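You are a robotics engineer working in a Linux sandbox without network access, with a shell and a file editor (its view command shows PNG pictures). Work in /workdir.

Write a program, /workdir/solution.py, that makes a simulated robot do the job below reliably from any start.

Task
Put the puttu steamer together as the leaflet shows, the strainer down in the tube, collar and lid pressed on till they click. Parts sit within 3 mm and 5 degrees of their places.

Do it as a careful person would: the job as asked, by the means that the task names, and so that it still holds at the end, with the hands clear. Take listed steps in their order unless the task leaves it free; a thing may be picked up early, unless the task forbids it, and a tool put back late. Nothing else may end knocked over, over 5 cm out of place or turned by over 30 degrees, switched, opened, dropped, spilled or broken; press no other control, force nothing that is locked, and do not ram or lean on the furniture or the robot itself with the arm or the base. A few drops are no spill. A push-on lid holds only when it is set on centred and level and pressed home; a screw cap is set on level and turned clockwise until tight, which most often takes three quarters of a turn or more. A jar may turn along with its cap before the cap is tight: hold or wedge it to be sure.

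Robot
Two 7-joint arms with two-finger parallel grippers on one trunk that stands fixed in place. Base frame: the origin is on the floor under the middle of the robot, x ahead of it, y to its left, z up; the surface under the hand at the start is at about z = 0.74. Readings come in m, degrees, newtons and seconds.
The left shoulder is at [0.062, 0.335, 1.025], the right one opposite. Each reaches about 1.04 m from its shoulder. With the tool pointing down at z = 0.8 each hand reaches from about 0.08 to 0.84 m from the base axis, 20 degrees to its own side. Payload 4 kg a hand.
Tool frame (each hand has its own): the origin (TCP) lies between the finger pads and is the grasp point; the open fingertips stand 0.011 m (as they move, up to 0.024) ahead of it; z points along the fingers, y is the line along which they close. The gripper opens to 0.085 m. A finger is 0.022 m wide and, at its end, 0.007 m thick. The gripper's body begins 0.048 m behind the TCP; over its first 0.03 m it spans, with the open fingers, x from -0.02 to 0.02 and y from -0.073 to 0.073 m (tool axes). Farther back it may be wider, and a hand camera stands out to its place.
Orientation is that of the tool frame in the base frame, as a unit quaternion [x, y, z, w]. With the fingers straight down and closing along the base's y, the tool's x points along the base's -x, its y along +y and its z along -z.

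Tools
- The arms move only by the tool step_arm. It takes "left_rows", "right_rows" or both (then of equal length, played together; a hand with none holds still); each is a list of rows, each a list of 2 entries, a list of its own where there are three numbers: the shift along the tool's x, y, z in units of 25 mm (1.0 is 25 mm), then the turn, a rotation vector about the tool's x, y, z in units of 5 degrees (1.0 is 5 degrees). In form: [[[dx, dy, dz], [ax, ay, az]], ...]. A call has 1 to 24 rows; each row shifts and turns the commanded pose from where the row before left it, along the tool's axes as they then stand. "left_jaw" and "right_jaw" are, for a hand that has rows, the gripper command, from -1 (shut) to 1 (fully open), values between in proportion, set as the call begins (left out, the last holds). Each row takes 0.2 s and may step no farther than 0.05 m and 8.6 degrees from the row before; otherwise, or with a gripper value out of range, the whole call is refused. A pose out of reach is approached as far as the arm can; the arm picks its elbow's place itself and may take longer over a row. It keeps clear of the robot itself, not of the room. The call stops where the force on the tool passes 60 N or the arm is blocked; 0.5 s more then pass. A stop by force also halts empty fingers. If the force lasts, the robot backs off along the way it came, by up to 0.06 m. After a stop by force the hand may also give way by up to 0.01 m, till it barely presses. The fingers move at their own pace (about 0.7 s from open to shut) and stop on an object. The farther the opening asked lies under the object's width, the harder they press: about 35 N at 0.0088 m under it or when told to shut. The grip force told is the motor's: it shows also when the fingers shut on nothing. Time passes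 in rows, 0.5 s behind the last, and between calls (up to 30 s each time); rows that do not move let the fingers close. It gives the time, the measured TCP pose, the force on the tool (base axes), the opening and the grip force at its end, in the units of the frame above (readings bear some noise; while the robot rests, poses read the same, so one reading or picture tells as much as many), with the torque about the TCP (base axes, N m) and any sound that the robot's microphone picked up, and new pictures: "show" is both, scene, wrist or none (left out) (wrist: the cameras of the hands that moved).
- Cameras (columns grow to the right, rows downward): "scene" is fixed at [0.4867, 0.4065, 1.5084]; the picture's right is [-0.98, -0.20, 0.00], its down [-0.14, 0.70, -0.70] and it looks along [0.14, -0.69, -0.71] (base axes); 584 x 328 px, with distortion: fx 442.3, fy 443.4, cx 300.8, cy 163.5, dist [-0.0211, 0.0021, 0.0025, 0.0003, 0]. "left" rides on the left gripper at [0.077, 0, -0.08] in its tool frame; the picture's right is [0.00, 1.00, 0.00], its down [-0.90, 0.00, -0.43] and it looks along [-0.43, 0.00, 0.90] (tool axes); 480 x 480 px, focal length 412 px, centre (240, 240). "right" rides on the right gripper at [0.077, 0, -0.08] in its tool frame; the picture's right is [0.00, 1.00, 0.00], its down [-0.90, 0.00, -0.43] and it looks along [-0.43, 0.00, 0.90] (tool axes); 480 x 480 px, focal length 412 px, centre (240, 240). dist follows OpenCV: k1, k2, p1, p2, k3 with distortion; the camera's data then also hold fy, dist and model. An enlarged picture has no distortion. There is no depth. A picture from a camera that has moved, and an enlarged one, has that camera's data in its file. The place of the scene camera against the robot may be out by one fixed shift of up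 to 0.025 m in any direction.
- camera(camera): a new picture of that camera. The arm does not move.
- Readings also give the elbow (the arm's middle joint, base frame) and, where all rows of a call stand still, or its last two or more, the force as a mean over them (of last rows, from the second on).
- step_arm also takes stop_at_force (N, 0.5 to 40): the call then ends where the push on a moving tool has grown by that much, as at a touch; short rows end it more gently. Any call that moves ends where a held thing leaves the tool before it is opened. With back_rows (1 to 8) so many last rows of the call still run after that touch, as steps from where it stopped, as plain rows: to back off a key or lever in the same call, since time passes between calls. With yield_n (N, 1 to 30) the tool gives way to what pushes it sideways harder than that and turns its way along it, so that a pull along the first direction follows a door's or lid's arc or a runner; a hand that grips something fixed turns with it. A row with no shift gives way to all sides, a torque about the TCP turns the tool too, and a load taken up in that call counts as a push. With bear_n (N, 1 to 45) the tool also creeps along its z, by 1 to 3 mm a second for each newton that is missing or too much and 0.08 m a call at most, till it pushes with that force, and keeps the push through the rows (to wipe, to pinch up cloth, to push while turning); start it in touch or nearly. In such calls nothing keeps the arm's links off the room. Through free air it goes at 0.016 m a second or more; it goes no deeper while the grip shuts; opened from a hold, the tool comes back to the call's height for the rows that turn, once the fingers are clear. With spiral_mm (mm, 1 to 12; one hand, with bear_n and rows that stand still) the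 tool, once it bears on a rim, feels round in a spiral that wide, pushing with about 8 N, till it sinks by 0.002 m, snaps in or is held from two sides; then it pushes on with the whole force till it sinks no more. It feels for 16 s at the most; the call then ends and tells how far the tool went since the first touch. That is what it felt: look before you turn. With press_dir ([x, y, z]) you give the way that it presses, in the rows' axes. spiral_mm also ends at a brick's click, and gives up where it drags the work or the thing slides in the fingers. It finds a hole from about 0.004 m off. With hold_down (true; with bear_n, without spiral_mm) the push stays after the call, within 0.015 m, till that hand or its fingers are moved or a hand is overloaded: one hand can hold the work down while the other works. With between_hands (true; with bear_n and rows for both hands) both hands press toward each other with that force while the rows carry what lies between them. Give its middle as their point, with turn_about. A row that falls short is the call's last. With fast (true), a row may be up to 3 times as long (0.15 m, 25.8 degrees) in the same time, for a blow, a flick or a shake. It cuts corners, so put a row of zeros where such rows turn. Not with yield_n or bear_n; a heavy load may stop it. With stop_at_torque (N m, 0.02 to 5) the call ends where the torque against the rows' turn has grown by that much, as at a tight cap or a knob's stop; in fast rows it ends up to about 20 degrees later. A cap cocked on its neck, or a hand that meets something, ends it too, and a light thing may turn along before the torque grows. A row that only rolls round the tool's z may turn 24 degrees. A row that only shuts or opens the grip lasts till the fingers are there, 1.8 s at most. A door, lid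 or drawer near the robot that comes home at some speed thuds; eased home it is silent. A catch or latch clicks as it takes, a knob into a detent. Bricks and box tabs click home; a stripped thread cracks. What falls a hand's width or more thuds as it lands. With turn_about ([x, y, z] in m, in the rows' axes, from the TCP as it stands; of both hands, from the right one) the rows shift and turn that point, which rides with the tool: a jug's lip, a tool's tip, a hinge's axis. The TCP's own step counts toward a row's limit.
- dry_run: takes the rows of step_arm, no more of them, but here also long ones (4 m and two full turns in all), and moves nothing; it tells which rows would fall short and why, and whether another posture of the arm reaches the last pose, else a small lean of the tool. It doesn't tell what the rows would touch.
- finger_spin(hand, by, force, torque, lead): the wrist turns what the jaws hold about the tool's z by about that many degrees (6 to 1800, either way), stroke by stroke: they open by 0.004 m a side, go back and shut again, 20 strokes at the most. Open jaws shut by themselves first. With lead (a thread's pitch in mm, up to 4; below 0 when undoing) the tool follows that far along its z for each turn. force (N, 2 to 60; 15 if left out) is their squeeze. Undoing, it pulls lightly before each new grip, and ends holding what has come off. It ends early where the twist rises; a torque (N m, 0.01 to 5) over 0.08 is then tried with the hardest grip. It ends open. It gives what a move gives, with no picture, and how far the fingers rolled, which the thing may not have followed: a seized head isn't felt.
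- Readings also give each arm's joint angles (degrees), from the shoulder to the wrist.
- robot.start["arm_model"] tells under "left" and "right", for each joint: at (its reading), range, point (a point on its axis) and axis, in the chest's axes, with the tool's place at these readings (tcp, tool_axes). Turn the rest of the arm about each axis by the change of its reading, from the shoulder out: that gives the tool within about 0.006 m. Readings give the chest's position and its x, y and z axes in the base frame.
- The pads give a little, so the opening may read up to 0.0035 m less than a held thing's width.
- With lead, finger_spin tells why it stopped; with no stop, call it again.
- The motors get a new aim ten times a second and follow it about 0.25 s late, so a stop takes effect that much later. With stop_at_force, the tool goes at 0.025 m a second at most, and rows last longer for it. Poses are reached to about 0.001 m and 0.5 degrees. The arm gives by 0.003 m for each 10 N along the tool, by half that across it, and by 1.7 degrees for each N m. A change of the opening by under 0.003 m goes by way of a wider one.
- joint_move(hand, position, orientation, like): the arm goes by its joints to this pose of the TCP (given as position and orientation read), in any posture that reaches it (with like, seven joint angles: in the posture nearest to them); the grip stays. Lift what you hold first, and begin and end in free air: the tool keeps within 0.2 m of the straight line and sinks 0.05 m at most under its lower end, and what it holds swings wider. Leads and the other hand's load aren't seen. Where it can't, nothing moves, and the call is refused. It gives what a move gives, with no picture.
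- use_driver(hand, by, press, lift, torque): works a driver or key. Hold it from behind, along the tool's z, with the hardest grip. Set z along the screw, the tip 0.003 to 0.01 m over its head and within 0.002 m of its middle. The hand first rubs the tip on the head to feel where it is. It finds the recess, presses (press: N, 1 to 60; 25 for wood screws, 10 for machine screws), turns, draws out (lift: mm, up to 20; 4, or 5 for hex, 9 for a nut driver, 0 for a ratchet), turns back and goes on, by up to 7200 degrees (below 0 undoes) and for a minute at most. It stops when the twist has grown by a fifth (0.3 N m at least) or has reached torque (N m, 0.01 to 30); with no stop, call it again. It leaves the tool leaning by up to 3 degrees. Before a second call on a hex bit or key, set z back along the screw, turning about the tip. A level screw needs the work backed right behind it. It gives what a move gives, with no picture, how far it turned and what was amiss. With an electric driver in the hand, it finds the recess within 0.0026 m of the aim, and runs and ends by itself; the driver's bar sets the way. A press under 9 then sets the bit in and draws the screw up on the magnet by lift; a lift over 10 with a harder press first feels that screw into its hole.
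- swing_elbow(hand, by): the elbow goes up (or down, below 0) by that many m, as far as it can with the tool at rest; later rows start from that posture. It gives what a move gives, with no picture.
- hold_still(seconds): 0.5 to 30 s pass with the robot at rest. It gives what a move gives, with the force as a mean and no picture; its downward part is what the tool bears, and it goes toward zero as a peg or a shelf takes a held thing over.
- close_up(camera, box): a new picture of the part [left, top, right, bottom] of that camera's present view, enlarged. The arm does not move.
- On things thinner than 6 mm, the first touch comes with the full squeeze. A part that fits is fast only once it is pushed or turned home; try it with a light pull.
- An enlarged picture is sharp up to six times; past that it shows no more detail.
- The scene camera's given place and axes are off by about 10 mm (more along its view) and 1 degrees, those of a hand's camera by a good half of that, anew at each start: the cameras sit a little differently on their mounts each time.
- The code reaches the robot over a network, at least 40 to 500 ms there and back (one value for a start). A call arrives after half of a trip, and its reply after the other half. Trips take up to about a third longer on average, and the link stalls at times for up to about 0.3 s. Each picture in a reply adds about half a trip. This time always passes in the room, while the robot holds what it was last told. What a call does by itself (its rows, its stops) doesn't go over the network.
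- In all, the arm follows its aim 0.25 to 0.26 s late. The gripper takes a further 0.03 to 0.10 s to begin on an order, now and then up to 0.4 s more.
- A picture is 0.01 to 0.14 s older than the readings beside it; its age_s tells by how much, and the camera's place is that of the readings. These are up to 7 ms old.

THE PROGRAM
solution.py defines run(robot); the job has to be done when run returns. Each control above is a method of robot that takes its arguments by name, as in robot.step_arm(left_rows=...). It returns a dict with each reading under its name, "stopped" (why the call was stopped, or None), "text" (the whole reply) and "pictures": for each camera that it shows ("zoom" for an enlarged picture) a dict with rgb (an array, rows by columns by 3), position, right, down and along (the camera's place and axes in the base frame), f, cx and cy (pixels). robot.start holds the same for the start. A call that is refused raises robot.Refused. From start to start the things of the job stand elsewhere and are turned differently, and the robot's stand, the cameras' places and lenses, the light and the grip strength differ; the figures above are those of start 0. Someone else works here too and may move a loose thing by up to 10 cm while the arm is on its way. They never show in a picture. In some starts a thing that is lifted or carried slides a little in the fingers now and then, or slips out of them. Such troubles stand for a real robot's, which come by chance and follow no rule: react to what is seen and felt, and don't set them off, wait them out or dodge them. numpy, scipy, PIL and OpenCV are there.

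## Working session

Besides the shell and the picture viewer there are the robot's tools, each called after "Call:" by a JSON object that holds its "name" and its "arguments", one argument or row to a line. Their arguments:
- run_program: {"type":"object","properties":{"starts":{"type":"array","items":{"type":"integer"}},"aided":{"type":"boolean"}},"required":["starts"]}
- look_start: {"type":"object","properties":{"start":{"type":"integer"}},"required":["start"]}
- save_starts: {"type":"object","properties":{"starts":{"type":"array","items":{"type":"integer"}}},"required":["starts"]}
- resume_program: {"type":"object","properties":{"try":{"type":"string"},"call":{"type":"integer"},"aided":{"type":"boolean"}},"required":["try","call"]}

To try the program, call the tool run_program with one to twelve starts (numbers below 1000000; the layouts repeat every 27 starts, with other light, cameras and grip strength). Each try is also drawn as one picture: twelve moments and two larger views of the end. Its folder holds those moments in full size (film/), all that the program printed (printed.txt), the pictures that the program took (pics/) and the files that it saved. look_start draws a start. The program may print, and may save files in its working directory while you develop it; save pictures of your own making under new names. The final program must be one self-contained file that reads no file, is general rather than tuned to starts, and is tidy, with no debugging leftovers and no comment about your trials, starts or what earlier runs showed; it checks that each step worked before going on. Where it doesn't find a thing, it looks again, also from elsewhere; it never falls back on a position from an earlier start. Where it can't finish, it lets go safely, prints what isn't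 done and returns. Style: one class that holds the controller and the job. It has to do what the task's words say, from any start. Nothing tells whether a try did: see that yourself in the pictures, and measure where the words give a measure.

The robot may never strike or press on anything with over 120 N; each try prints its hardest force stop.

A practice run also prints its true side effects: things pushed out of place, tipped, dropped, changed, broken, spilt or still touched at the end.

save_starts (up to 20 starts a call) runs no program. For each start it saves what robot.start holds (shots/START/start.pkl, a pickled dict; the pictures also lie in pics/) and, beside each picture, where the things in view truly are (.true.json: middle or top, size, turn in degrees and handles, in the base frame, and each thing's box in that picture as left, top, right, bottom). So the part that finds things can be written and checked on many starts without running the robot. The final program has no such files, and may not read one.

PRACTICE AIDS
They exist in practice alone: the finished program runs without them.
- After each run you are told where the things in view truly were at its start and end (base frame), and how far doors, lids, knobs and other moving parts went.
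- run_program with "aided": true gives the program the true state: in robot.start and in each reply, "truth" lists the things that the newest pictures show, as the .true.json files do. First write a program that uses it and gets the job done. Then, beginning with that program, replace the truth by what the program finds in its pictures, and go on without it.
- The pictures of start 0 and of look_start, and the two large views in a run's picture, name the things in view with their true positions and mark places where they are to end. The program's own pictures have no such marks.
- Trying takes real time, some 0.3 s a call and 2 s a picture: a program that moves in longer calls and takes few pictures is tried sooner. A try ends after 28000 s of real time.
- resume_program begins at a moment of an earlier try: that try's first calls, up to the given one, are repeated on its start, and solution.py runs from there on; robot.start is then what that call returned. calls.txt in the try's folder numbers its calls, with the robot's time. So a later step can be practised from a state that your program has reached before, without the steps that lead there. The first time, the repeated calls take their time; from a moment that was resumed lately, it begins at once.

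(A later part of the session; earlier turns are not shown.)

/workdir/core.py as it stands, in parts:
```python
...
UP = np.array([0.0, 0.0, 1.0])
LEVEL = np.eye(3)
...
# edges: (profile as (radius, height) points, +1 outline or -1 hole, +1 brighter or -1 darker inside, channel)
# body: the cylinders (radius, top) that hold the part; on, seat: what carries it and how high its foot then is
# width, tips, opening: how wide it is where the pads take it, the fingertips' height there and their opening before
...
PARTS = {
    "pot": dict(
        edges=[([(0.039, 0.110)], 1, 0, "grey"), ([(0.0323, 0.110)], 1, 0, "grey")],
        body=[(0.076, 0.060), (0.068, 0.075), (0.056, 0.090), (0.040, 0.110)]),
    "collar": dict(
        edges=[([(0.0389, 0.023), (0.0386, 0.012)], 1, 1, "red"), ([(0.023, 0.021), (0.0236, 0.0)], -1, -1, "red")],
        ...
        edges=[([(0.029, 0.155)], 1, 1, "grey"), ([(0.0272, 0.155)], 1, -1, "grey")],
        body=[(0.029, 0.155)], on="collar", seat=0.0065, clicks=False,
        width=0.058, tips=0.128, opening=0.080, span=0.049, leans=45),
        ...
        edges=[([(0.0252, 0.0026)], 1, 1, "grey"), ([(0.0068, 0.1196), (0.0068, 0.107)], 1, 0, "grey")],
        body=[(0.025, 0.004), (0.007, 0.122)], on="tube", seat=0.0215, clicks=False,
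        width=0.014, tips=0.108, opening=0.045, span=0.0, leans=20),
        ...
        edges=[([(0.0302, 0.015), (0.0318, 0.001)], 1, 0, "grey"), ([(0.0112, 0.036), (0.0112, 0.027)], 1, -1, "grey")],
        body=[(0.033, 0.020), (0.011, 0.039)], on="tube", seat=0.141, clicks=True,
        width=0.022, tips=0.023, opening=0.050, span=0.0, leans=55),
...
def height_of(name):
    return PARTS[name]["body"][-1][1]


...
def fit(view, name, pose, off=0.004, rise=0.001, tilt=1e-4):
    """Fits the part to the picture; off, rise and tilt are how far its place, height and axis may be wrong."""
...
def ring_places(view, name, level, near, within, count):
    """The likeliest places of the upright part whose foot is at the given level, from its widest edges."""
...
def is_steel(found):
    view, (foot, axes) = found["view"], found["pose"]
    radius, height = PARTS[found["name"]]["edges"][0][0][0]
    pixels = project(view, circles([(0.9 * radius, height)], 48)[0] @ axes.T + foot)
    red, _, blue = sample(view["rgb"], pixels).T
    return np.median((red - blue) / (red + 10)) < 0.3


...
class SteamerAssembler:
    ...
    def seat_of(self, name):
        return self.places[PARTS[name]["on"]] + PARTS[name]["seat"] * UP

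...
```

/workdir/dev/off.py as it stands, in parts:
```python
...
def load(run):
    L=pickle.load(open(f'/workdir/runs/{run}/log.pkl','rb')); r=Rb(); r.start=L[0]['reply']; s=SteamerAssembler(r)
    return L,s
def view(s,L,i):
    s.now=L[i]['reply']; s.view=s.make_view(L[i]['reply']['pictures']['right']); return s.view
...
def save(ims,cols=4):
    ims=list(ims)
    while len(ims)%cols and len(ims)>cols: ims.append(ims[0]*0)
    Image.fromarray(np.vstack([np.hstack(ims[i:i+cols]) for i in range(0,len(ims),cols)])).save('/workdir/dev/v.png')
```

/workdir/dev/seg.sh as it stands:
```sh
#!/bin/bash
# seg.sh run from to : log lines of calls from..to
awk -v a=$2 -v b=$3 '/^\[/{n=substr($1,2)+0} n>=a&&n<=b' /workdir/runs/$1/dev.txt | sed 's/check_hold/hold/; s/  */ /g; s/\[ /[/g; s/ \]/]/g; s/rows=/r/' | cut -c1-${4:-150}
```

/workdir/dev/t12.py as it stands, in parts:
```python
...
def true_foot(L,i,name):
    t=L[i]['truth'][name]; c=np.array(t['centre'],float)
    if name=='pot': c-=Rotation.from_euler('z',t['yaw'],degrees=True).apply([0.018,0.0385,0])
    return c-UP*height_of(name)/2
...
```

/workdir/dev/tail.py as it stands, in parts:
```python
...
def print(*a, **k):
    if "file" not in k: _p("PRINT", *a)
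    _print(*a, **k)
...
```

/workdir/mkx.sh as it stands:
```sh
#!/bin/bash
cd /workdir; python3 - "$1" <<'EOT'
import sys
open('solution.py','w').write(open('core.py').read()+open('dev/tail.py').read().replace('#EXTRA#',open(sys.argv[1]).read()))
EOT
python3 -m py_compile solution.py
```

Call:
{"name": "run_program", "arguments": {
  "starts": [28,29,41,42,46,53],
  "aided": true
}}

```text
start 28: the program ran to its end; ended at 91 s after 34 calls; force stops 0; side effects: none; picture: runs/016_start28/film.png
truly, at the start (base frame, m): round-bellied steamer pot middle [0.622, -0.192, 0.795], turned -91.0 degrees; steamer tube middle [0.441, -0.133, 0.817], turned -59.0 degrees; long-stemmed strainer middle [0.551, -0.018, 0.801], turned 158.0 degrees; red rubber collar middle [0.732, -0.413, 0.752], turned -4.0 degrees; black-knobbed steamer lid middle [0.561, -0.349, 0.759], turned 57.0 degrees; brass ball stem middle [0.574, 0.068, 0.779], turned 90.0 degrees; flat brass ring middle [0.554, 0.158, 0.747], turned -90.0 degrees
truly, at the end (base frame, m): round-bellied steamer pot middle [0.625, -0.199, 0.795], turned -75.0 degrees; steamer tube middle [0.442, -0.134, 0.818], turned -65.0 degrees; long-stemmed strainer middle [0.543, -0.031, 0.756], turned 155.0 degrees; red rubber collar middle [0.713, -0.43, 0.752], turned -66.0 degrees; black-knobbed steamer lid middle [0.572, -0.351, 0.76], turned -88.0 degrees; brass ball stem middle [0.574, 0.068, 0.779], turned 90.0 degrees; cotton wick middle [0.699, 0.076, 0.761], turned -129.0 degrees; flat brass ring middle [0.554, 0.158, 0.747], turned -90.0 degrees; cotton wick middle [0.699, 0.124, 0.761], turned -176.0 degrees; tall vase stem middle [0.594, 0.248, 0.785], turned 90.0 degrees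; cotton wick middle [0.749, 0.076, 0.761], turned 59.0 degrees; brass lamp foot middle [0.654, 0.373, 0.778], turned 90.0 degrees; cotton wick middle [0.749, 0.124, 0.761], turned 12.0 degrees; cotton wick middle [0.699, 0.172, 0.761], turned 137.0 degrees; steel wick tray middle [0.724, 0.148, 0.744], turned -90.0 degrees; leaflet middle [0.901, -0.108, 0.873], turned -94.0 degrees
ray * camera[2] / ray[2]
           ~~~~~~~~~~~~~^^^^^^
  File "solution.py", line 453, in mouth_of
    return self.places[base] + height_of(base) * UP
           ~~~~~~~~~~~^^^^^^
KeyError: 'collar'

start 29: the program ran to its end; ended at 94 s after 32 calls; force stops 0; side effects: none; picture: runs/016_start29/film.png
truly, at the start (base frame, m): round-bellied steamer pot middle [0.635, -0.259, 0.795], turned -89.0 degrees; steamer tube middle [0.623, -0.058, 0.817], turned 82.0 degrees; long-stemmed strainer middle [0.528, -0.081, 0.801], turned 125.0 degrees; red rubber collar middle [0.484, -0.434, 0.752], turned -57.0 degrees; black-knobbed steamer lid middle [0.704, -0.414, 0.759], turned 37.0 degrees; brass ball stem middle [0.624, 0.018, 0.779], turned 90.0 degrees; flat brass ring middle [0.604, 0.108, 0.747], turned -90.0 degrees; tall vase stem middle [0.644, 0.198, 0.785], turned 90.0 degrees; cotton wick middle [0.749, 0.026, 0.761], turned -129.0 degrees; cotton wick middle [0.749, 0.074, 0.761], turned -176.0 degrees; cotton wick middle [0.749, 0.122, 0.761], turned 137.0 degrees; pointed brass finial middle [0.579, 0.293, 0.772], turned 90.0 degrees; cotton wick middle [0.749, 0.17, 0.761], turned 90.0 degrees; steel wick tray middle [0.774, 0.098, 0.744], turned -90.0 degrees; cotton wick middle [0.799, 0.026, 0.761], turned 59.0 degrees; cotton wick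 middle [0.799, 0.074, 0.761], turned 12.0 degrees
truly, at the end (base frame, m): round-bellied steamer pot middle [0.635, -0.259, 0.795], turned -89.0 degrees; steamer tube middle [0.623, -0.058, 0.817], turned 82.0 degrees; long-stemmed strainer middle [0.54, -0.111, 0.801], turned 119.0 degrees; red rubber collar middle [0.378, -0.378, 0.752], turned -144.0 degrees; brass ball stem middle [0.624, 0.018, 0.779], turned 90.0 degrees; pointed brass finial middle [0.579, 0.293, 0.772], turned 90.0 degrees; flat brass ring middle [0.604, 0.108, 0.747], turned -90.0 degrees; cotton wick middle [0.749, 0.026, 0.761], turned -129.0 degrees; cotton wick middle [0.749, 0.074, 0.761], turned -176.0 degrees; tall vase stem middle [0.644, 0.198, 0.785], turned 90.0 degrees; cotton wick middle [0.799, 0.026, 0.761], turned 59.0 degrees; brass lamp foot middle [0.704, 0.323, 0.778], turned 90.0 degrees; cotton wick middle [0.749, 0.122, 0.761], turned 137.0 degrees; cotton wick middle [0.799, 0.074, 0.761], turned 12.0 degrees; steel wick tray middle [0.774, 0.098, 0.744], turned -90.0 degrees; cotton wick middle [0.799, 0.122, 0.761], turned -35.0 degrees
ray * camera[2] / ray[2]
           ~~~~~~~~~~~~~^^^^^^
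  File "solution.py", line 453, in mouth_of
    return self.places[base] + height_of(base) * UP
           ~~~~~~~~~~~^^^^^^
KeyError: 'collar'

start 41: the program ran to its end; ended at 98 s after 32 calls; force stops 0; side effects: none; picture: runs/016_start41/film.png
truly, at the start (base frame, m): round-bellied steamer pot middle [0.719, -0.187, 0.795], turned -94.0 degrees; steamer tube middle [0.729, -0.016, 0.817], turned -37.0 degrees; long-stemmed strainer middle [0.585, -0.007, 0.801], turned -41.0 degrees; red rubber collar middle [0.462, -0.187, 0.752], turned -52.0 degrees; black-knobbed steamer lid middle [0.607, -0.416, 0.759], turned -90.0 degrees; brass ball stem middle [0.674, 0.068, 0.779], turned 90.0 degrees; flat brass ring middle [0.654, 0.158, 0.747], turned -90.0 degrees; tall vase stem middle [0.694, 0.248, 0.785], turned 90.0 degrees; cotton wick middle [0.799, 0.076, 0.761], turned -129.0 degrees; cotton wick middle [0.799, 0.124, 0.761], turned -176.0 degrees
truly, at the end (base frame, m): round-bellied steamer pot middle [0.719, -0.187, 0.795], turned -94.0 degrees; steamer tube middle [0.729, -0.016, 0.817], turned -37.0 degrees; long-stemmed strainer middle [0.597, 0.053, 0.756], turned -12.0 degrees; red rubber collar middle [0.429, -0.354, 0.752], turned -160.0 degrees; black-knobbed steamer lid middle [0.557, -0.414, 0.76], turned -126.0 degrees; brass ball stem middle [0.674, 0.068, 0.779], turned 90.0 degrees; flat brass ring middle [0.654, 0.158, 0.747], turned -90.0 degrees; pointed brass finial middle [0.629, 0.343, 0.772], turned 90.0 degrees; cotton wick middle [0.799, 0.076, 0.761], turned -129.0 degrees; cotton wick middle [0.799, 0.124, 0.761], turned -176.0 degrees; tall vase stem middle [0.694, 0.248, 0.785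], turned 90.0 degrees; brass bell collar middle [0.644, 0.503, 0.75], turned -90.0 degrees; cotton wick middle [0.849, 0.076, 0.761], turned 59.0 degrees; cotton wick middle [0.799, 0.172, 0.761], turned 137.0 degrees; cotton wick middle [0.849, 0.124, 0.761], turned 12.0 degrees; steel wick tray middle [0.824, 0.148, 0.744], turned -90.0 degrees
ray * camera[2] / ray[2]
           ~~~~~~~~~~~~~^^^^^^
  File "solution.py", line 453, in mouth_of
    return self.places[base] + height_of(base) * UP
           ~~~~~~~~~~~^^^^^^
KeyError: 'collar'

start 42: the program ran to its end; ended at 97 s after 35 calls; force stops 0; side effects: none; picture: runs/016_start42/film.png
truly, at the start (base frame, m): round-bellied steamer pot middle [0.602, -0.181, 0.795], turned -90.0 degrees; steamer tube middle [0.631, -0.024, 0.817], turned 166.0 degrees; long-stemmed strainer middle [0.398, -0.036, 0.801], turned -149.0 degrees; red rubber collar middle [0.669, -0.359, 0.752], turned -61.0 degrees; black-knobbed steamer lid middle [0.44, -0.396, 0.759], turned 63.0 degrees; brass ball stem middle [0.574, 0.068, 0.779], turned 90.0 degrees; flat brass ring middle [0.554, 0.158, 0.747], turned -90.0 degrees; cotton wick middle [0.699, 0.076, 0.761], turned -129.0 degrees; tall vase stem middle [0.594, 0.248, 0.785], turned 90.0 degrees; cotton wick middle [0.699, 0.124, 0.761], turned -176.0 degrees; cotton wick middle [0.699, 0.172, 0.761], turned 137.0 degrees; cotton wick middle [0.749, 0.076, 0.761], turned 59.0 degrees; cotton wick middle [0.749, 0.124, 0.761], turned 12.0 degrees; steel wick tray middle [0.724, 0.148, 0.744], turned -90.0 degrees; cotton wick middle [0.699, 0.22, 0.761], turned 90.0 degrees; cotton wick middle [0.749, 0.172, 0.761], turned -35.0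 degrees
truly, at the end (base frame, m): round-bellied steamer pot middle [0.602, -0.181, 0.795], turned -90.0 degrees; steamer tube middle [0.631, -0.024, 0.817], turned 166.0 degrees; long-stemmed strainer middle [0.383, -0.227, 0.756], turned 155.0 degrees; red rubber collar middle [0.72, -0.412, 0.752], turned -60.0 degrees; black-knobbed steamer lid middle [0.423, -0.283, 0.759], turned 85.0 degrees; brass ball stem middle [0.574, 0.068, 0.779], turned 90.0 degrees; tall vase stem middle [0.594, 0.248, 0.785], turned 90.0 degrees; brass lamp foot middle [0.654, 0.373, 0.778], turned 90.0 degrees; flat brass ring middle [0.554, 0.158, 0.747], turned -90.0 degrees; cotton wick middle [0.699, 0.076, 0.761], turned -129.0 degrees; cotton wick middle [0.699, 0.22, 0.761], turned 90.0 degrees; cotton wick middle [0.699, 0.124, 0.761], turned -176.0 degrees; cotton wick middle [0.699, 0.172, 0.761], turned 137.0 degrees; cotton wick middle [0.749, 0.076, 0.761], turned 59.0 degrees; cotton wick middle [0.749, 0.22, 0.761], turned -82.0 degrees
ray * camera[2] / ray[2]
           ~~~~~~~~~~~~~^^^^^^
  File "solution.py", line 453, in mouth_of
    return self.places[base] + height_of(base) * UP
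           ~~~~~~~~~~~^^^^^^
KeyError: 'collar'

start 46: the program ran to its end; ended at 36 s after 12 calls; force stops 0; side effects: none; picture: runs/016_start46/film.png
truly, at the start (base frame, m): round-bellied steamer pot middle [0.636, -0.265, 0.795], turned -95.0 degrees; steamer tube middle [0.655, -0.095, 0.817], turned 49.0 degrees; long-stemmed strainer middle [0.508, -0.116, 0.801], turned 1.0 degrees; red rubber collar middle [0.426, -0.427, 0.752], turned 68.0 degrees; black-knobbed steamer lid middle [0.558, -0.433, 0.759], turned -168.0 degrees; brass ball stem middle [0.574, 0.018, 0.779], turned 90.0 degrees; flat brass ring middle [0.554, 0.108, 0.747], turned -90.0 degrees; tall vase stem middle [0.594, 0.198, 0.785], turned 90.0 degrees; cotton wick middle [0.699, 0.026, 0.761], turned -129.0 degrees; cotton wick middle [0.699, 0.074, 0.761], turned -176.0 degrees; cotton wick middle [0.699, 0.122, 0.761], turned 137.0 degrees
truly, at the end (base frame, m): round-bellied steamer pot middle [0.636, -0.265, 0.795], turned -95.0 degrees; steamer tube middle [0.655, -0.095, 0.817], turned 49.0 degrees; long-stemmed strainer middle [0.508, -0.116, 0.801], turned 1.0 degrees; red rubber collar middle [0.426, -0.427, 0.752], turned 68.0 degrees; black-knobbed steamer lid middle [0.558, -0.433, 0.759], turned -168.0 degrees; tall vase stem middle [0.594, 0.198, 0.785], turned 90.0 degrees; brass lamp foot middle [0.654, 0.323, 0.778], turned 90.0 degrees; flat brass ring middle [0.554, 0.108, 0.747], turned -90.0 degrees; leaflet middle [0.873, -0.238, 0.873], turned -89.0 degrees; cotton wick middle [0.699, 0.17, 0.761], turned 90.0 degrees
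+ ray * camera[2] / ray[2]
           ~~~~~~~~~~~~~^^^^^^
  File "solution.py", line 453, in mouth_of
    return self.places[base] + height_of(base) * UP
           ~~~~~~~~~~~^^^^^^
KeyError: 'tube'

start 53: the program ran to its end; ended at 101 s after 32 calls; force stops 0; side effects: none; picture: runs/016_start53/film.png
truly, at the start (base frame, m): round-bellied steamer pot middle [0.617, -0.226, 0.795], turned -94.0 degrees; steamer tube middle [0.61, -0.064, 0.817], turned -79.0 degrees; long-stemmed strainer middle [0.425, -0.06, 0.801], turned 15.0 degrees; red rubber collar middle [0.412, -0.274, 0.752], turned 172.0 degrees; black-knobbed steamer lid middle [0.64, -0.402, 0.759], turned -147.0 degrees; brass ball stem middle [0.574, 0.068, 0.779], turned 90.0 degrees; flat brass ring middle [0.554, 0.158, 0.747], turned -90.0 degrees; cotton wick middle [0.699, 0.076, 0.761], turned -129.0 degrees; cotton wick middle [0.699, 0.124, 0.761], turned -176.0 degrees; cotton wick middle [0.749, 0.076, 0.761], turned 59.0 degrees; tall vase stem middle [0.594, 0.248, 0.785], turned 90.0 degrees; cotton wick middle [0.699, 0.172, 0.761], turned 137.0 degrees; cotton wick middle [0.749, 0.124, 0.761], turned 12.0 degrees; steel wick tray middle [0.724, 0.148, 0.744], turned -90.0 degrees; cotton wick middle [0.749, 0.172, 0.761], turned -35.0 degrees; cotton wick middle [0.699, 0.22, 0.761], turned 90.0 degrees
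truly, at the end (base frame, m): round-bellied steamer pot middle [0.617, -0.226, 0.795], turned -94.0 degrees; steamer tube middle [0.61, -0.064, 0.817], turned -79.0 degrees; long-stemmed strainer middle [0.326, -0.163, 0.756], turned -110.0 degrees; red rubber collar middle [0.446, -0.459, 0.752], turned -160.0 degrees; black-knobbed steamer lid middle [0.627, -0.387, 0.759], turned 179.0 degrees; brass ball stem middle [0.574, 0.068, 0.779], turned 90.0 degrees; pointed brass finial middle [0.529, 0.343, 0.772], turned 90.0 degrees; tall vase stem middle [0.594, 0.248, 0.785], turned 90.0 degrees; brass bell collar middle [0.544, 0.503, 0.75], turned -90.0 degrees; brass lamp foot middle [0.654, 0.373, 0.778], turned 90.0 degrees; flat brass ring middle [0.554, 0.158, 0.747], turned -90.0 degrees; cotton wick middle [0.699, 0.076, 0.761], turned -129.0 degrees; cotton wick middle [0.699, 0.22, 0.761], turned 90.0 degrees; cotton wick middle [0.699, 0.124, 0.761], turned -176.0 degrees; cotton wick middle [0.749, 0.076, 0.761], turned 59.0 degrees; cotton wick middle [0.699, 0.172, 0.761], turned 137.0 degrees
ray * camera[2] / ray[2]
           ~~~~~~~~~~~~~^^^^^^
  File "solution.py", line 453, in mouth_of
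    return self.places[base] + height_of(base) * UP
           ~~~~~~~~~~~^^^^^^
KeyError: 'collar'
```

```bash
cd /workdir; python3 - <<'EOF'
s=open('core.py').read()
def rep(a,b,cnt=1):
    global s
    assert s.count(a)>=1,a
    s=s.replace(a,b,cnt)
rep('(0.040, 0.110)]),','(0.040, 0.110)], seat=0.0),')
rep('seat=0.0065','seat=0.1045'); rep('seat=0.0215','seat=0.126'); rep('seat=0.141','seat=0.2455')
rep('what carries it and how high its foot then is','what carries it and how high over the counter its foot then is')
rep('return self.places[PARTS[name]["on"]] + PARTS[name]["seat"] * UP','return self.places["pot"] + PARTS[name]["seat"] * UP')
rep('return self.places[base] + height_of(base) * UP','return self.seat_of(base) + height_of(base) * UP')
open('core.py','w').write(s)
EOF
./mkx.sh dev/exp4.py; grep -h "^END" runs/016*/dev.txt; dev/seg.sh 016_start28 14 26 170 | grep -v locate
```

```text
END {'pot': ([0.625, -0.199, 0.795], 0), 'tube': ([0.442, -0.134, 0.818], 0), 'strainer': ([0.543, -0.031, 0.756], 99), 'collar': ([0.713, -0.43, 0.752], 0), 'lid': ([0.572, -0.351, 0.76], 133)}
END {'pot': ([0.635, -0.259, 0.795], 0), 'tube': ([0.623, -0.058, 0.817], 0), 'strainer': ([0.54, -0.111, 0.801], 0), 'collar': ([0.378, -0.378, 0.752], 0), 'lid': ([0.651, -0.462, 0.76], 133)}
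END {'pot': ([0.719, -0.187, 0.795], 0), 'tube': ([0.729, -0.016, 0.817], 0), 'strainer': ([0.597, 0.053, 0.756], 99), 'collar': ([0.429, -0.354, 0.752], 0), 'lid': ([0.557, -0.414, 0.76], 133)}
END {'pot': ([0.602, -0.181, 0.795], 0), 'tube': ([0.631, -0.024, 0.817], 0), 'strainer': ([0.383, -0.227, 0.756], 99), 'collar': ([0.72, -0.412, 0.752], 180), 'lid': ([0.423, -0.283, 0.759], 0)}
END {'pot': ([0.636, -0.265, 0.795], 0), 'tube': ([0.655, -0.095, 0.817], 0), 'strainer': ([0.508, -0.116, 0.801], 0), 'collar': ([0.426, -0.427, 0.752], 0), 'lid': ([0.558, -0.433, 0.759], 0)}
END {'pot': ([0.617, -0.226, 0.795], 0), 'tube': ([0.61, -0.064, 0.817], 0), 'strainer': ([0.326, -0.163, 0.756], 99), 'collar': ([0.446, -0.459, 0.752], 180), 'lid': ([0.627, -0.387, 0.759], 0)}
[14] t=42.1 r6 p=[559. -350.9 840.7] F=[0. 0.6 -0.4] w=22.9 
 hold [-7.8 0.2 48.5] foot [559.4 -350.4 790.3] tilt 1.5 | err [-1.1 0.7 -0.3] tt 0 m [91 46] sh [54 60] 
 route [559 -350 949] [550 -341 949] [541 -332 949] [541 -332 949] 
 route [559 -350 949] [550 -341 949] [541 -332 949] [541 -332 949] 
[15] t=46.1 r16 p=[541.5 -330. 949.3] F=[0.2 -0.3 -0.2] w=22.9 
 travel q=[78. 74. 78. 107. 4. 40. -21.] elbow y 0.0638 
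[16] t=48.0 r3 jaw=1.0 p=[541.5 -330.1 949.4] F=[0.2 0. 0.2] w=85.3 heard: thud
[17] t=49.4 r4 p=[543.5 -330.3 999.4] F=[0.6 0.3 -0.2] w=85.3 
 plan collar heading -45 lean 20 slant 0 set 17 (2.2s)
 route [543 -330 998] [637 -370 998] [731 -411 998] [731 -411 854] 
[18] t=55.7 r17 jaw=1.0 p=[729.2 -412.5 856.3] F=[0.4 -0.6 0.] w=85.3 
 travel q=[24. 58. 54. 71. -39. 54. -19.] elbow y -0.1931 
[19] t=57.5 r4 p=[731.4 -413.9 791.5] F=[0.3 0. -0.1] w=85.3 
[20] t=60.1 r8 saf=4 p=[731.6 -409.4 770.8] F=[-0.3 0. -0.7] w=85.3 
[21] t=61.8 r3 jaw=-1.0 p=[731.3 -409.2 771.7] F=[0.4 0.6 -0.4] w=77.7 
[22] t=63.6 r6 p=[731.5 -408.5 822.2] F=[-0.4 -0.1 -0.8] w=77.7 
 hold [-8.3 -0.2 29.7] foot [733.1 -409.5 790.5] tilt 1.6 | err [-0.9 1.2 -0.5] tt 0 m [98 97] sh [69 100] 
 route [731 -408 911] [699 -392 911] [667 -377 911] [667 -377 911] 
 route [731 -408 911] [699 -392 911] [667 -377 911] [667 -377 911] 
[23] t=67.5 r16 p=[666. -378.3 911.1] F=[0.1 -0.3 -0.7] w=77.7 
 travel q=[65. 110. 95. 89. -19. 40. -62.] elbow y 0.017 
[24] t=69.0 r3 jaw=1.0 p=[666.1 -378.2 911.1] F=[-0.3 0.2 -0.5] w=85.1 heard: thud
[25] t=70.3 r4 p=[665.5 -379. 960.1] F=[0.2 -0.2 0.4] w=85.1 
 plan strainer heading 0 lean 10 slant 0 set 17 (1.1s)
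 route [665 -379 959] [607 -198 959] [548 -17 959] [548 -17 959] 
[26] t=75.7 r16 jaw=0.06 p=[551.7 -16.3 961.1] F=[-0.4 0.2 0.2] w=45.3 
 travel q=[63. 43. 54. 75. -32. 69. -11.] elbow y -0.0785 
```

Call:
{"name": "run_program", "arguments": {
  "starts": [29,41,42,46,53],
  "aided": true
}}

```text
start 29: the program ran to its end; ended at 175 s after 52 calls; force stops 0; side effects: none; picture: runs/017_start29/film.png
truly, at the start (base frame, m): round-bellied steamer pot middle [0.635, -0.259, 0.795], turned -89.0 degrees; steamer tube middle [0.623, -0.058, 0.817], turned 82.0 degrees; long-stemmed strainer middle [0.528, -0.081, 0.801], turned 125.0 degrees; red rubber collar middle [0.484, -0.434, 0.752], turned -57.0 degrees; black-knobbed steamer lid middle [0.704, -0.414, 0.759], turned 37.0 degrees; brass ball stem middle [0.624, 0.018, 0.779], turned 90.0 degrees; flat brass ring middle [0.604, 0.108, 0.747], turned -90.0 degrees; tall vase stem middle [0.644, 0.198, 0.785], turned 90.0 degrees; cotton wick middle [0.749, 0.026, 0.761], turned -129.0 degrees; cotton wick middle [0.749, 0.074, 0.761], turned -176.0 degrees; cotton wick middle [0.749, 0.122, 0.761], turned 137.0 degrees; pointed brass finial middle [0.579, 0.293, 0.772], turned 90.0 degrees; cotton wick middle [0.749, 0.17, 0.761], turned 90.0 degrees; steel wick tray middle [0.774, 0.098, 0.744], turned -90.0 degrees; cotton wick middle [0.799, 0.026, 0.761], turned 59.0 degrees; cotton wick middle [0.799, 0.074, 0.761], turned 12.0 degrees
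truly, at the end (base frame, m): round-bellied steamer pot middle [0.635, -0.259, 0.795], turned -89.0 degrees; steamer tube middle [0.599, -0.062, 0.818], turned 88.0 degrees; long-stemmed strainer middle [0.546, -0.119, 0.801], turned 122.0 degrees; red rubber collar middle [0.33, -0.464, 0.752], turned 162.0 degrees; black-knobbed steamer lid middle [0.639, -0.501, 0.76], turned -20.0 degrees; brass ball stem middle [0.624, 0.018, 0.779], turned 90.0 degrees; flat brass ring middle [0.604, 0.108, 0.747], turned -90.0 degrees; cotton wick middle [0.749, 0.026, 0.761], turned -129.0 degrees; cotton wick middle [0.749, 0.074, 0.761], turned -176.0 degrees; cotton wick middle [0.799, 0.026, 0.761], turned 59.0 degrees; pointed brass finial middle [0.579, 0.293, 0.772], turned 90.0 degrees; cotton wick middle [0.749, 0.122, 0.761], turned 137.0 degrees; tall vase stem middle [0.644, 0.198, 0.785], turned 90.0 degrees; steel wick tray middle [0.774, 0.098, 0.744], turned -90.0 degrees; cotton wick middle [0.799, 0.074, 0.761], turned 12.0 degrees; cotton wick middle [0.799, 0.122, 0.761], turned -35.0 degrees
the arm has no free way
the arm has no free way

start 41: the program ran to its end; ended at 177 s after 55 calls; force stops 0; side effects: none; picture: runs/017_start41/film.png
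truly, at the start (base frame, m): round-bellied steamer pot middle [0.719, -0.187, 0.795], turned -94.0 degrees; steamer tube middle [0.729, -0.016, 0.817], turned -37.0 degrees; long-stemmed strainer middle [0.585, -0.007, 0.801], turned -41.0 degrees; red rubber collar middle [0.462, -0.187, 0.752], turned -52.0 degrees; black-knobbed steamer lid middle [0.607, -0.416, 0.759], turned -90.0 degrees; brass ball stem middle [0.674, 0.068, 0.779], turned 90.0 degrees; flat brass ring middle [0.654, 0.158, 0.747], turned -90.0 degrees; tall vase stem middle [0.694, 0.248, 0.785], turned 90.0 degrees; cotton wick middle [0.799, 0.076, 0.761], turned -129.0 degrees; cotton wick middle [0.799, 0.124, 0.761], turned -176.0 degrees
truly, at the end (base frame, m): round-bellied steamer pot middle [0.719, -0.188, 0.795], turned -94.0 degrees; steamer tube middle [0.618, 0.009, 0.769], turned 101.0 degrees; long-stemmed strainer middle [0.469, -0.174, 0.756], turned -43.0 degrees; red rubber collar middle [0.624, -0.302, 0.752], turned -173.0 degrees; black-knobbed steamer lid middle [0.622, -0.381, 0.76], turned -127.0 degrees; pointed brass finial middle [0.629, 0.343, 0.772], turned 90.0 degrees; tall vase stem middle [0.694, 0.248, 0.785], turned 90.0 degrees; brass bell collar middle [0.644, 0.503, 0.75], turned -90.0 degrees; leaflet middle [0.992, -0.24, 0.873], turned -98.0 degrees; brass lamp foot middle [0.754, 0.373, 0.778], turned 90.0 degrees; flat brass ring middle [0.654, 0.158, 0.747], turned -90.0 degrees; brass ball stem middle [0.674, 0.069, 0.779], turned 90.0 degrees
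the arm was stopped in row 10 (right hand): the arm was blocked (upper arm on something outside); the commanded pose is now the measured one

start 42: the program ran to its end; ended at 181 s after 54 calls; force stops 0; side effects: none; picture: runs/017_start42/film.png
truly, at the start (base frame, m): round-bellied steamer pot middle [0.602, -0.181, 0.795], turned -90.0 degrees; steamer tube middle [0.631, -0.024, 0.817], turned 166.0 degrees; long-stemmed strainer middle [0.398, -0.036, 0.801], turned -149.0 degrees; red rubber collar middle [0.669, -0.359, 0.752], turned -61.0 degrees; black-knobbed steamer lid middle [0.44, -0.396, 0.759], turned 63.0 degrees; brass ball stem middle [0.574, 0.068, 0.779], turned 90.0 degrees; flat brass ring middle [0.554, 0.158, 0.747], turned -90.0 degrees; cotton wick middle [0.699, 0.076, 0.761], turned -129.0 degrees; tall vase stem middle [0.594, 0.248, 0.785], turned 90.0 degrees; cotton wick middle [0.699, 0.124, 0.761], turned -176.0 degrees; cotton wick middle [0.699, 0.172, 0.761], turned 137.0 degrees; cotton wick middle [0.749, 0.076, 0.761], turned 59.0 degrees; cotton wick middle [0.749, 0.124, 0.761], turned 12.0 degrees; steel wick tray middle [0.724, 0.148, 0.744], turned -90.0 degrees; cotton wick middle [0.699, 0.22, 0.761], turned 90.0 degrees; cotton wick middle [0.749, 0.172, 0.761], turned -35.0 degrees
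truly, at the end (base frame, m): round-bellied steamer pot middle [0.602, -0.182, 0.795], turned -90.0 degrees; steamer tube middle [0.642, 0.016, 0.768], turned 89.0 degrees; long-stemmed strainer middle [0.413, 0.042, 0.756], turned 176.0 degrees; black-knobbed steamer lid middle [0.415, -0.395, 0.759], turned 94.0 degrees; brass ball stem middle [0.574, 0.068, 0.779], turned 90.0 degrees; flat brass ring middle [0.554, 0.158, 0.747], turned -90.0 degrees; tall vase stem middle [0.594, 0.248, 0.785], turned 90.0 degrees; cotton wick middle [0.699, 0.076, 0.761], turned -129.0 degrees; cotton wick middle [0.699, 0.124, 0.761], turned -176.0 degrees; cotton wick middle [0.699, 0.172, 0.761], turned 137.0 degrees; brass lamp foot middle [0.654, 0.373, 0.778], turned 90.0 degrees; steel wick tray middle [0.724, 0.148, 0.744], turned -90.0 degrees; cotton wick middle [0.699, 0.22, 0.761], turned 90.0 degrees; cotton wick middle [0.749, 0.076, 0.761], turned 59.0 degrees; cotton wick middle [0.749, 0.124, 0.761], turned 12.0 degrees; cotton wick middle [0.749, 0.172, 0.761], turned -35.0 degrees
the arm has no free way
the arm has no free way

start 46: the program ran to its end; ended at 107 s after 36 calls; force stops 0; side effects: none; picture: runs/017_start46/film.png
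truly, at the start (base frame, m): round-bellied steamer pot middle [0.636, -0.265, 0.795], turned -95.0 degrees; steamer tube middle [0.655, -0.095, 0.817], turned 49.0 degrees; long-stemmed strainer middle [0.508, -0.116, 0.801], turned 1.0 degrees; red rubber collar middle [0.426, -0.427, 0.752], turned 68.0 degrees; black-knobbed steamer lid middle [0.558, -0.433, 0.759], turned -168.0 degrees; brass ball stem middle [0.574, 0.018, 0.779], turned 90.0 degrees; flat brass ring middle [0.554, 0.108, 0.747], turned -90.0 degrees; tall vase stem middle [0.594, 0.198, 0.785], turned 90.0 degrees; cotton wick middle [0.699, 0.026, 0.761], turned -129.0 degrees; cotton wick middle [0.699, 0.074, 0.761], turned -176.0 degrees; cotton wick middle [0.699, 0.122, 0.761], turned 137.0 degrees
truly, at the end (base frame, m): round-bellied steamer pot middle [0.636, -0.265, 0.795], turned -95.0 degrees; steamer tube middle [0.655, -0.095, 0.817], turned 49.0 degrees; long-stemmed strainer middle [0.523, -0.156, 0.801], turned 17.0 degrees; black-knobbed steamer lid middle [0.465, -0.202, 0.759], turned -173.0 degrees; brass ball stem middle [0.574, 0.018, 0.779], turned 90.0 degrees; cotton wick middle [0.699, 0.026, 0.761], turned -129.0 degrees; flat brass ring middle [0.554, 0.108, 0.747], turned -90.0 degrees; tall vase stem middle [0.594, 0.198, 0.785], turned 90.0 degrees; brass lamp foot middle [0.654, 0.323, 0.778], turned 90.0 degrees; cotton wick middle [0.699, 0.074, 0.761], turned -176.0 degrees; cotton wick middle [0.749, 0.026, 0.761], turned 59.0 degrees; leaflet middle [0.873, -0.238, 0.873], turned -89.0 degrees; cotton wick middle [0.749, 0.074, 0.761], turned 12.0 degrees; cotton wick middle [0.699, 0.122, 0.761], turned 137.0 degrees; steel wick tray middle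 [0.724, 0.098, 0.744], turned -90.0 degrees; cotton wick middle [0.749, 0.122, 0.761], turned -35.0 degrees
                              ~^^^^^^^^^^^^^^^
  File "solution.py", line 473, in plan
    part, foot = PARTS[name], self.places[name]
                              ~~~~~~~~~~~^^^^^^
KeyError: 'tube'

start 53: the program ran to its end; ended at 208 s after 54 calls; force stops 0; side effects: none; picture: runs/017_start53/film.png
truly, at the start (base frame, m): round-bellied steamer pot middle [0.617, -0.226, 0.795], turned -94.0 degrees; steamer tube middle [0.61, -0.064, 0.817], turned -79.0 degrees; long-stemmed strainer middle [0.425, -0.06, 0.801], turned 15.0 degrees; red rubber collar middle [0.412, -0.274, 0.752], turned 172.0 degrees; black-knobbed steamer lid middle [0.64, -0.402, 0.759], turned -147.0 degrees; brass ball stem middle [0.574, 0.068, 0.779], turned 90.0 degrees; flat brass ring middle [0.554, 0.158, 0.747], turned -90.0 degrees; cotton wick middle [0.699, 0.076, 0.761], turned -129.0 degrees; cotton wick middle [0.699, 0.124, 0.761], turned -176.0 degrees; cotton wick middle [0.749, 0.076, 0.761], turned 59.0 degrees; tall vase stem middle [0.594, 0.248, 0.785], turned 90.0 degrees; cotton wick middle [0.699, 0.172, 0.761], turned 137.0 degrees; cotton wick middle [0.749, 0.124, 0.761], turned 12.0 degrees; steel wick tray middle [0.724, 0.148, 0.744], turned -90.0 degrees; cotton wick middle [0.749, 0.172, 0.761], turned -35.0 degrees; cotton wick middle [0.699, 0.22, 0.761], turned 90.0 degrees
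truly, at the end (base frame, m): round-bellied steamer pot middle [0.617, -0.226, 0.795], turned -94.0 degrees; steamer tube middle [0.546, 0.026, 0.769], turned 67.0 degrees; long-stemmed strainer middle [0.418, -0.06, 0.801], turned 16.0 degrees; red rubber collar middle [0.418, -0.059, 0.755], turned -75.0 degrees; black-knobbed steamer lid middle [0.56, -0.34, 0.759], turned -44.0 degrees; pointed brass finial middle [0.529, 0.343, 0.772], turned 90.0 degrees; tall vase stem middle [0.594, 0.248, 0.785], turned 90.0 degrees; leaflet middle [0.858, -0.181, 0.873], turned -92.0 degrees; brass bell collar middle [0.544, 0.503, 0.75], turned -90.0 degrees; brass lamp foot middle [0.654, 0.373, 0.778], turned 90.0 degrees; flat brass ring middle [0.554, 0.158, 0.747], turned -90.0 degrees; cotton wick middle [0.699, 0.22, 0.761], turned 90.0 degrees; brass ball stem middle [0.574, 0.068, 0.779], turned 90.0 degrees; cotton wick middle [0.699, 0.172, 0.761], turned 137.0 degrees; cotton wick middle [0.749, 0.22, 0.761], turned -82.0 degrees
the arm has no free way
the strainer was not found
```

```bash
cd /workdir; grep -h "^END" runs/017*/dev.txt; for r in 41 29 42 53; do echo == $r; grep -B5 -A2 "PRINT the arm" runs/017_start$r/dev.txt | sed 's/  */ /g' | cut -c1-200|head -24; grep "survey" runs/017_start$r/dev.txt; done; dev/seg.sh 017_start46 5 12 200
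```

```text
END {'pot': ([0.635, -0.259, 0.795], 0), 'tube': ([0.599, -0.062, 0.818], 0), 'strainer': ([0.546, -0.119, 0.801], 0), 'collar': ([0.33, -0.464, 0.752], 0), 'lid': ([0.639, -0.501, 0.76], 133)}
END {'pot': ([0.719, -0.188, 0.795], 0), 'tube': ([0.618, 0.009, 0.769], 90), 'strainer': ([0.469, -0.174, 0.756], 99), 'collar': ([0.624, -0.302, 0.752], 180), 'lid': ([0.622, -0.381, 0.76], 133)}
END {'pot': ([0.602, -0.182, 0.795], 0), 'tube': ([0.642, 0.016, 0.768], 90), 'strainer': ([0.413, 0.042, 0.756], 99), 'collar': ([0.891, -0.461, 0.778], 90), 'lid': ([0.415, -0.395, 0.759], 0)}
END {'pot': ([0.636, -0.265, 0.795], 0), 'tube': ([0.655, -0.095, 0.817], 0), 'strainer': ([0.523, -0.156, 0.801], 0), 'collar': ([0.457, -0.502, 0.752], 0), 'lid': ([0.465, -0.202, 0.759], 0)}
END {'pot': ([0.617, -0.226, 0.795], 0), 'tube': ([0.546, 0.026, 0.769], 90), 'strainer': ([0.418, -0.06, 0.801], 0), 'collar': ([0.418, -0.059, 0.755], 0), 'lid': ([0.56, -0.34, 0.759], 0)}
== 41
[54] t=173.3 rows=12 jaw=1.0 p=[ 449.5 -174.1 881.6] F=[ 0.4 -0.4 -0.2] w=85.1 
 travel q=[ 42. 24. 17. 112. 6. 39. -67.] elbow y -0.2194 
CLOSEUP strainer
 route [ 450 -174 880] [ 526 -277 880] [ 602 -381 880] [ 602 -381 880] 
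[55] t=177.0 rows=12 jaw=1.0 p=[ 578.2 -345.2 882.4] F=[-0.3 0. -0.7] w=85.1 STOP stopped in row 10 (right hand): the arm was blocked (upper arm on something outside); the commanded pose is now the me
PRINT the arm was stopped in row 10 (right hand): the arm was blocked (upper arm on something outside); the commanded pose is now the measured one
END {'pot': ([0.719, -0.188, 0.795], 0), 'tube': ([0.618, 0.009, 0.769], 90), 'strainer': ([0.469, -0.174, 0.756], 99), 'collar': ([0.624, -0.302, 0.752], 180), 'lid': ([0.622, -0.381, 0.76], 133)}
     survey mount [ 3.4 -0.6  9.2] [0.22, 0.4, 0.61] counter 0.7403 wall -0.488 handle -40
== 29
 travel q=[ 65. 29. 93. 92. -29. 65. -1.] elbow y -0.1464 
CLOSE
 route None (8.5s)
[49] t=149.3 swing_elbow by=0.15 p=[ 549.7 -359.7 1101.8] F=[ 1.3 0.1 -0.5] w=85.3 right hand out of reach, approached as far as the arm can: row 1
 route None (7.4s)
PRINT the arm has no free way
 route [ 550 -360 1101] [ 564 -211 1101] [ 579 -62 1101] [579 -62 880] 
[50] t=160.8 rows=17 jaw=1.0 p=[578.6 -62.2 880.1] F=[-0.6 0.2 0.2] w=85.3 
--
 travel q=[ 23. 31. 4. 98. -15. 43. 51.] elbow y -0.2529 
CLOSEUP strainer
 route None (8.5s)
[52] t=174.5 swing_elbow by=0.15 p=[ 526.5 -118.2 882.5] F=[ 0.2 -0.4 0.2] w=85.3 right hand out of reach, approached as far as the arm can: row 1
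 route None (7.2s)
PRINT the arm has no free way
END {'pot': ([0.635, -0.259, 0.795], 0), 'tube': ([0.599, -0.062, 0.818], 0), 'strainer': ([0.546, -0.119, 0.801], 0), 'collar': ([0.33, -0.464, 0.752], 0), 'lid': ([0.639, -0.501, 0.76], 133)}
     survey mount [ 4.2  2.7 -0.7] [0.14, -0.09, -0.3] counter 0.7402 wall -0.540 handle -35
== 42
 travel q=[ 66. 28. 94. 93. -28. 64. -1.] elbow y -0.1464 
CLOSE
 route None (9.7s)
[51] t=154.2 swing_elbow by=0.15 p=[ 547.3 -357.3 1101.6] F=[-0.2 -0.5 0.3] w=85.3 right hand out of reach, approached as far as the arm can: row 1
 route None (8.9s)
PRINT the arm has no free way
 route [ 548 -357 1100] [ 585 -171 1100] [ 622 16 1100] [622 16 880] 
[52] t=167.7 rows=19 jaw=1.0 p=[623.5 12.7 878. ] F=[ 0.1 -0.1 0.6] w=85.3 
--
 travel q=[ 86. 41. 50. 94. -23. 55. -55.] elbow y -0.0538 
CLOSEUP strainer
 route None (8.1s)
[54] t=180.6 swing_elbow by=0.15 p=[390.7 46.2 886.6] F=[-0.2 0.2 0.3] w=85.3 right hand out of reach, approached as far as the arm can: row 1
 route None (10.4s)
PRINT the arm has no free way
END {'pot': ([0.602, -0.182, 0.795], 0), 'tube': ([0.642, 0.016, 0.768], 90), 'strainer': ([0.413, 0.042, 0.756], 99), 'collar': ([0.891, -0.461, 0.778], 90), 'lid': ([0.415, -0.395, 0.759], 0)}
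     survey mount [-1.6  3.7 -9.8] [-0.31, 0.03, -0.43] counter 0.7399 wall -0.486 handle -35
== 53
[24] t=78.6 rows=6 p=[ 362.4 -295.4 817.8] F=[ 0.3 -0.1 -0.5] w=76.8 
 check_hold [-4.4 -0. 25.6] foot [ 361.7 -296.2 790.8] tilt 0.9 | err [-0.3 -0.4 0.8] tt 0 m [97 92] sh [ 48 100] 
 route None (11.7s)
[25] t=93.0 swing_elbow by=0.15 p=[ 362.7 -295.1 817.9] F=[ 0.2 0.1 -0.1] w=76.8 
 route None (12.3s)
PRINT the arm has no free way
 plan strainer heading 0 lean 10 slant 0 set 13 
 route [ 362 -296 959] [ 392 -178 959] [422 -60 959] [422 -60 959] 
     survey mount [ 1.5 -1.5  7.1] [0.24, -0.52, -0.38] counter 0.7401 wall -0.490 handle -39
[5] t=12.4 r3 p=[500. -279.9 1100.7] F=[0.6 0. 0.1] w=85.0 
[6] t=14.9 r9 p=[560.2 -80.5 1098.6] F=[0.4 0. -0.3] w=85.0 
[7] t=18.5 r14 p=[641.1 -300.3 1082.3] F=[-0.5 -0.1 -0.5] w=85.0 
[8] t=21.0 r9 p=[446.2 -150.2 1082.3] F=[-0.2 0.4 0.4] w=85.0 
[9] t=28.8 r10 p=[422.9 -332.9 1100.] F=[0.9 0.3 -0.1] w=85.0 
[10] t=31.5 r10 p=[439.5 -17.9 1103.6] F=[-0.2 -0.4 -0.7] w=85.0 
[11] t=34.1 r9 p=[678.3 -141.5 1103.] F=[0.2 0.3 -0.6] w=85.0 
[12] t=36.6 r9 p=[549.2 -359.6 1100.4] F=[-0.4 1. -0.5] w=85.0 
 survey mount [4.5 2.1 10.] [0.4, -0.22, -0.3] counter 0.7402 wall -0.536 handle -40
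 pot foot [599.6 -242.3 740.2] tilt 0.0 | err [0.4 1.4 0.2] tt 0
 collar foot [426.8 -426.3 740.2] tilt 0.0 | err [0.8 0.7 0.2] tt 0
 strainer foot [508.6 -115.6 740.2] tilt 0.0 | err [0.6 0.4 0.2] tt 0
 lid foot [558.6 -432.3 740.2] tilt 0.0 | err [0.6 0.7 0.7] tt 0 (14.5s)
 plan lid heading 0 lean 10 slant 0 set 10 (1.5s)
 route [550 -359 1098] [553 -396 1098] [556 -432 1098] [556 -432 873] 
```

```bash
cd /workdir/dev; cat > t15.py <<'EOF'
from t12 import *
L,s=load('017_start46'); ims=[]
for i in range(5,13):
    v=view(s,L,i); tf=true_foot(L,i,'tube')
    f=fit(v,'tube',(tf,LEVEL),off=0.008); P=ring_places(v,'tube',0.74,v["place"] + 0.4 * v["axes"][:, 2], 0.32,4)
    print(i,f['merits'],f['shown'],(f['pose'][0]-tf)*1000,is_steel(f),[int(np.linalg.norm(p-tf)*1000) for p in P])
    ims.append(L[i]['pic']['rgb'])
save(ims,4)
EOF
python3 t15.py
```

```text
5 [-0.09 -0.19] [0.15 0.12] [-0.08  0.66  0.  ] True [344, 161, 167, 161]
6 [0.38 0.85] [1. 1.] [ 1.09 -0.99  0.3 ] True [0, 139, 142, 147]
7 [0. 0.] [0. 0.] [0. 0. 0.] True [160, 166, 161, 164]
8 [0. 0.] [0. 0.] [0. 0. 0.] True [163, 164, 149, 150]
9 [0. 0.] [0. 0.] [0. 0. 0.] True [373, 172, 176, 171]
10 [0.98 0.99] [0.16 0.16] [ 5.81 -0.21  0.02] True [51, 112, 52, 107]
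11 [0.35 0.87] [1. 1.] [-2.96  5.54  0.23] True [5, 141, 8, 135]
12 [0. 0.] [0. 0.] [0. 0. 0.] True [364, 169, 173, 176]
```

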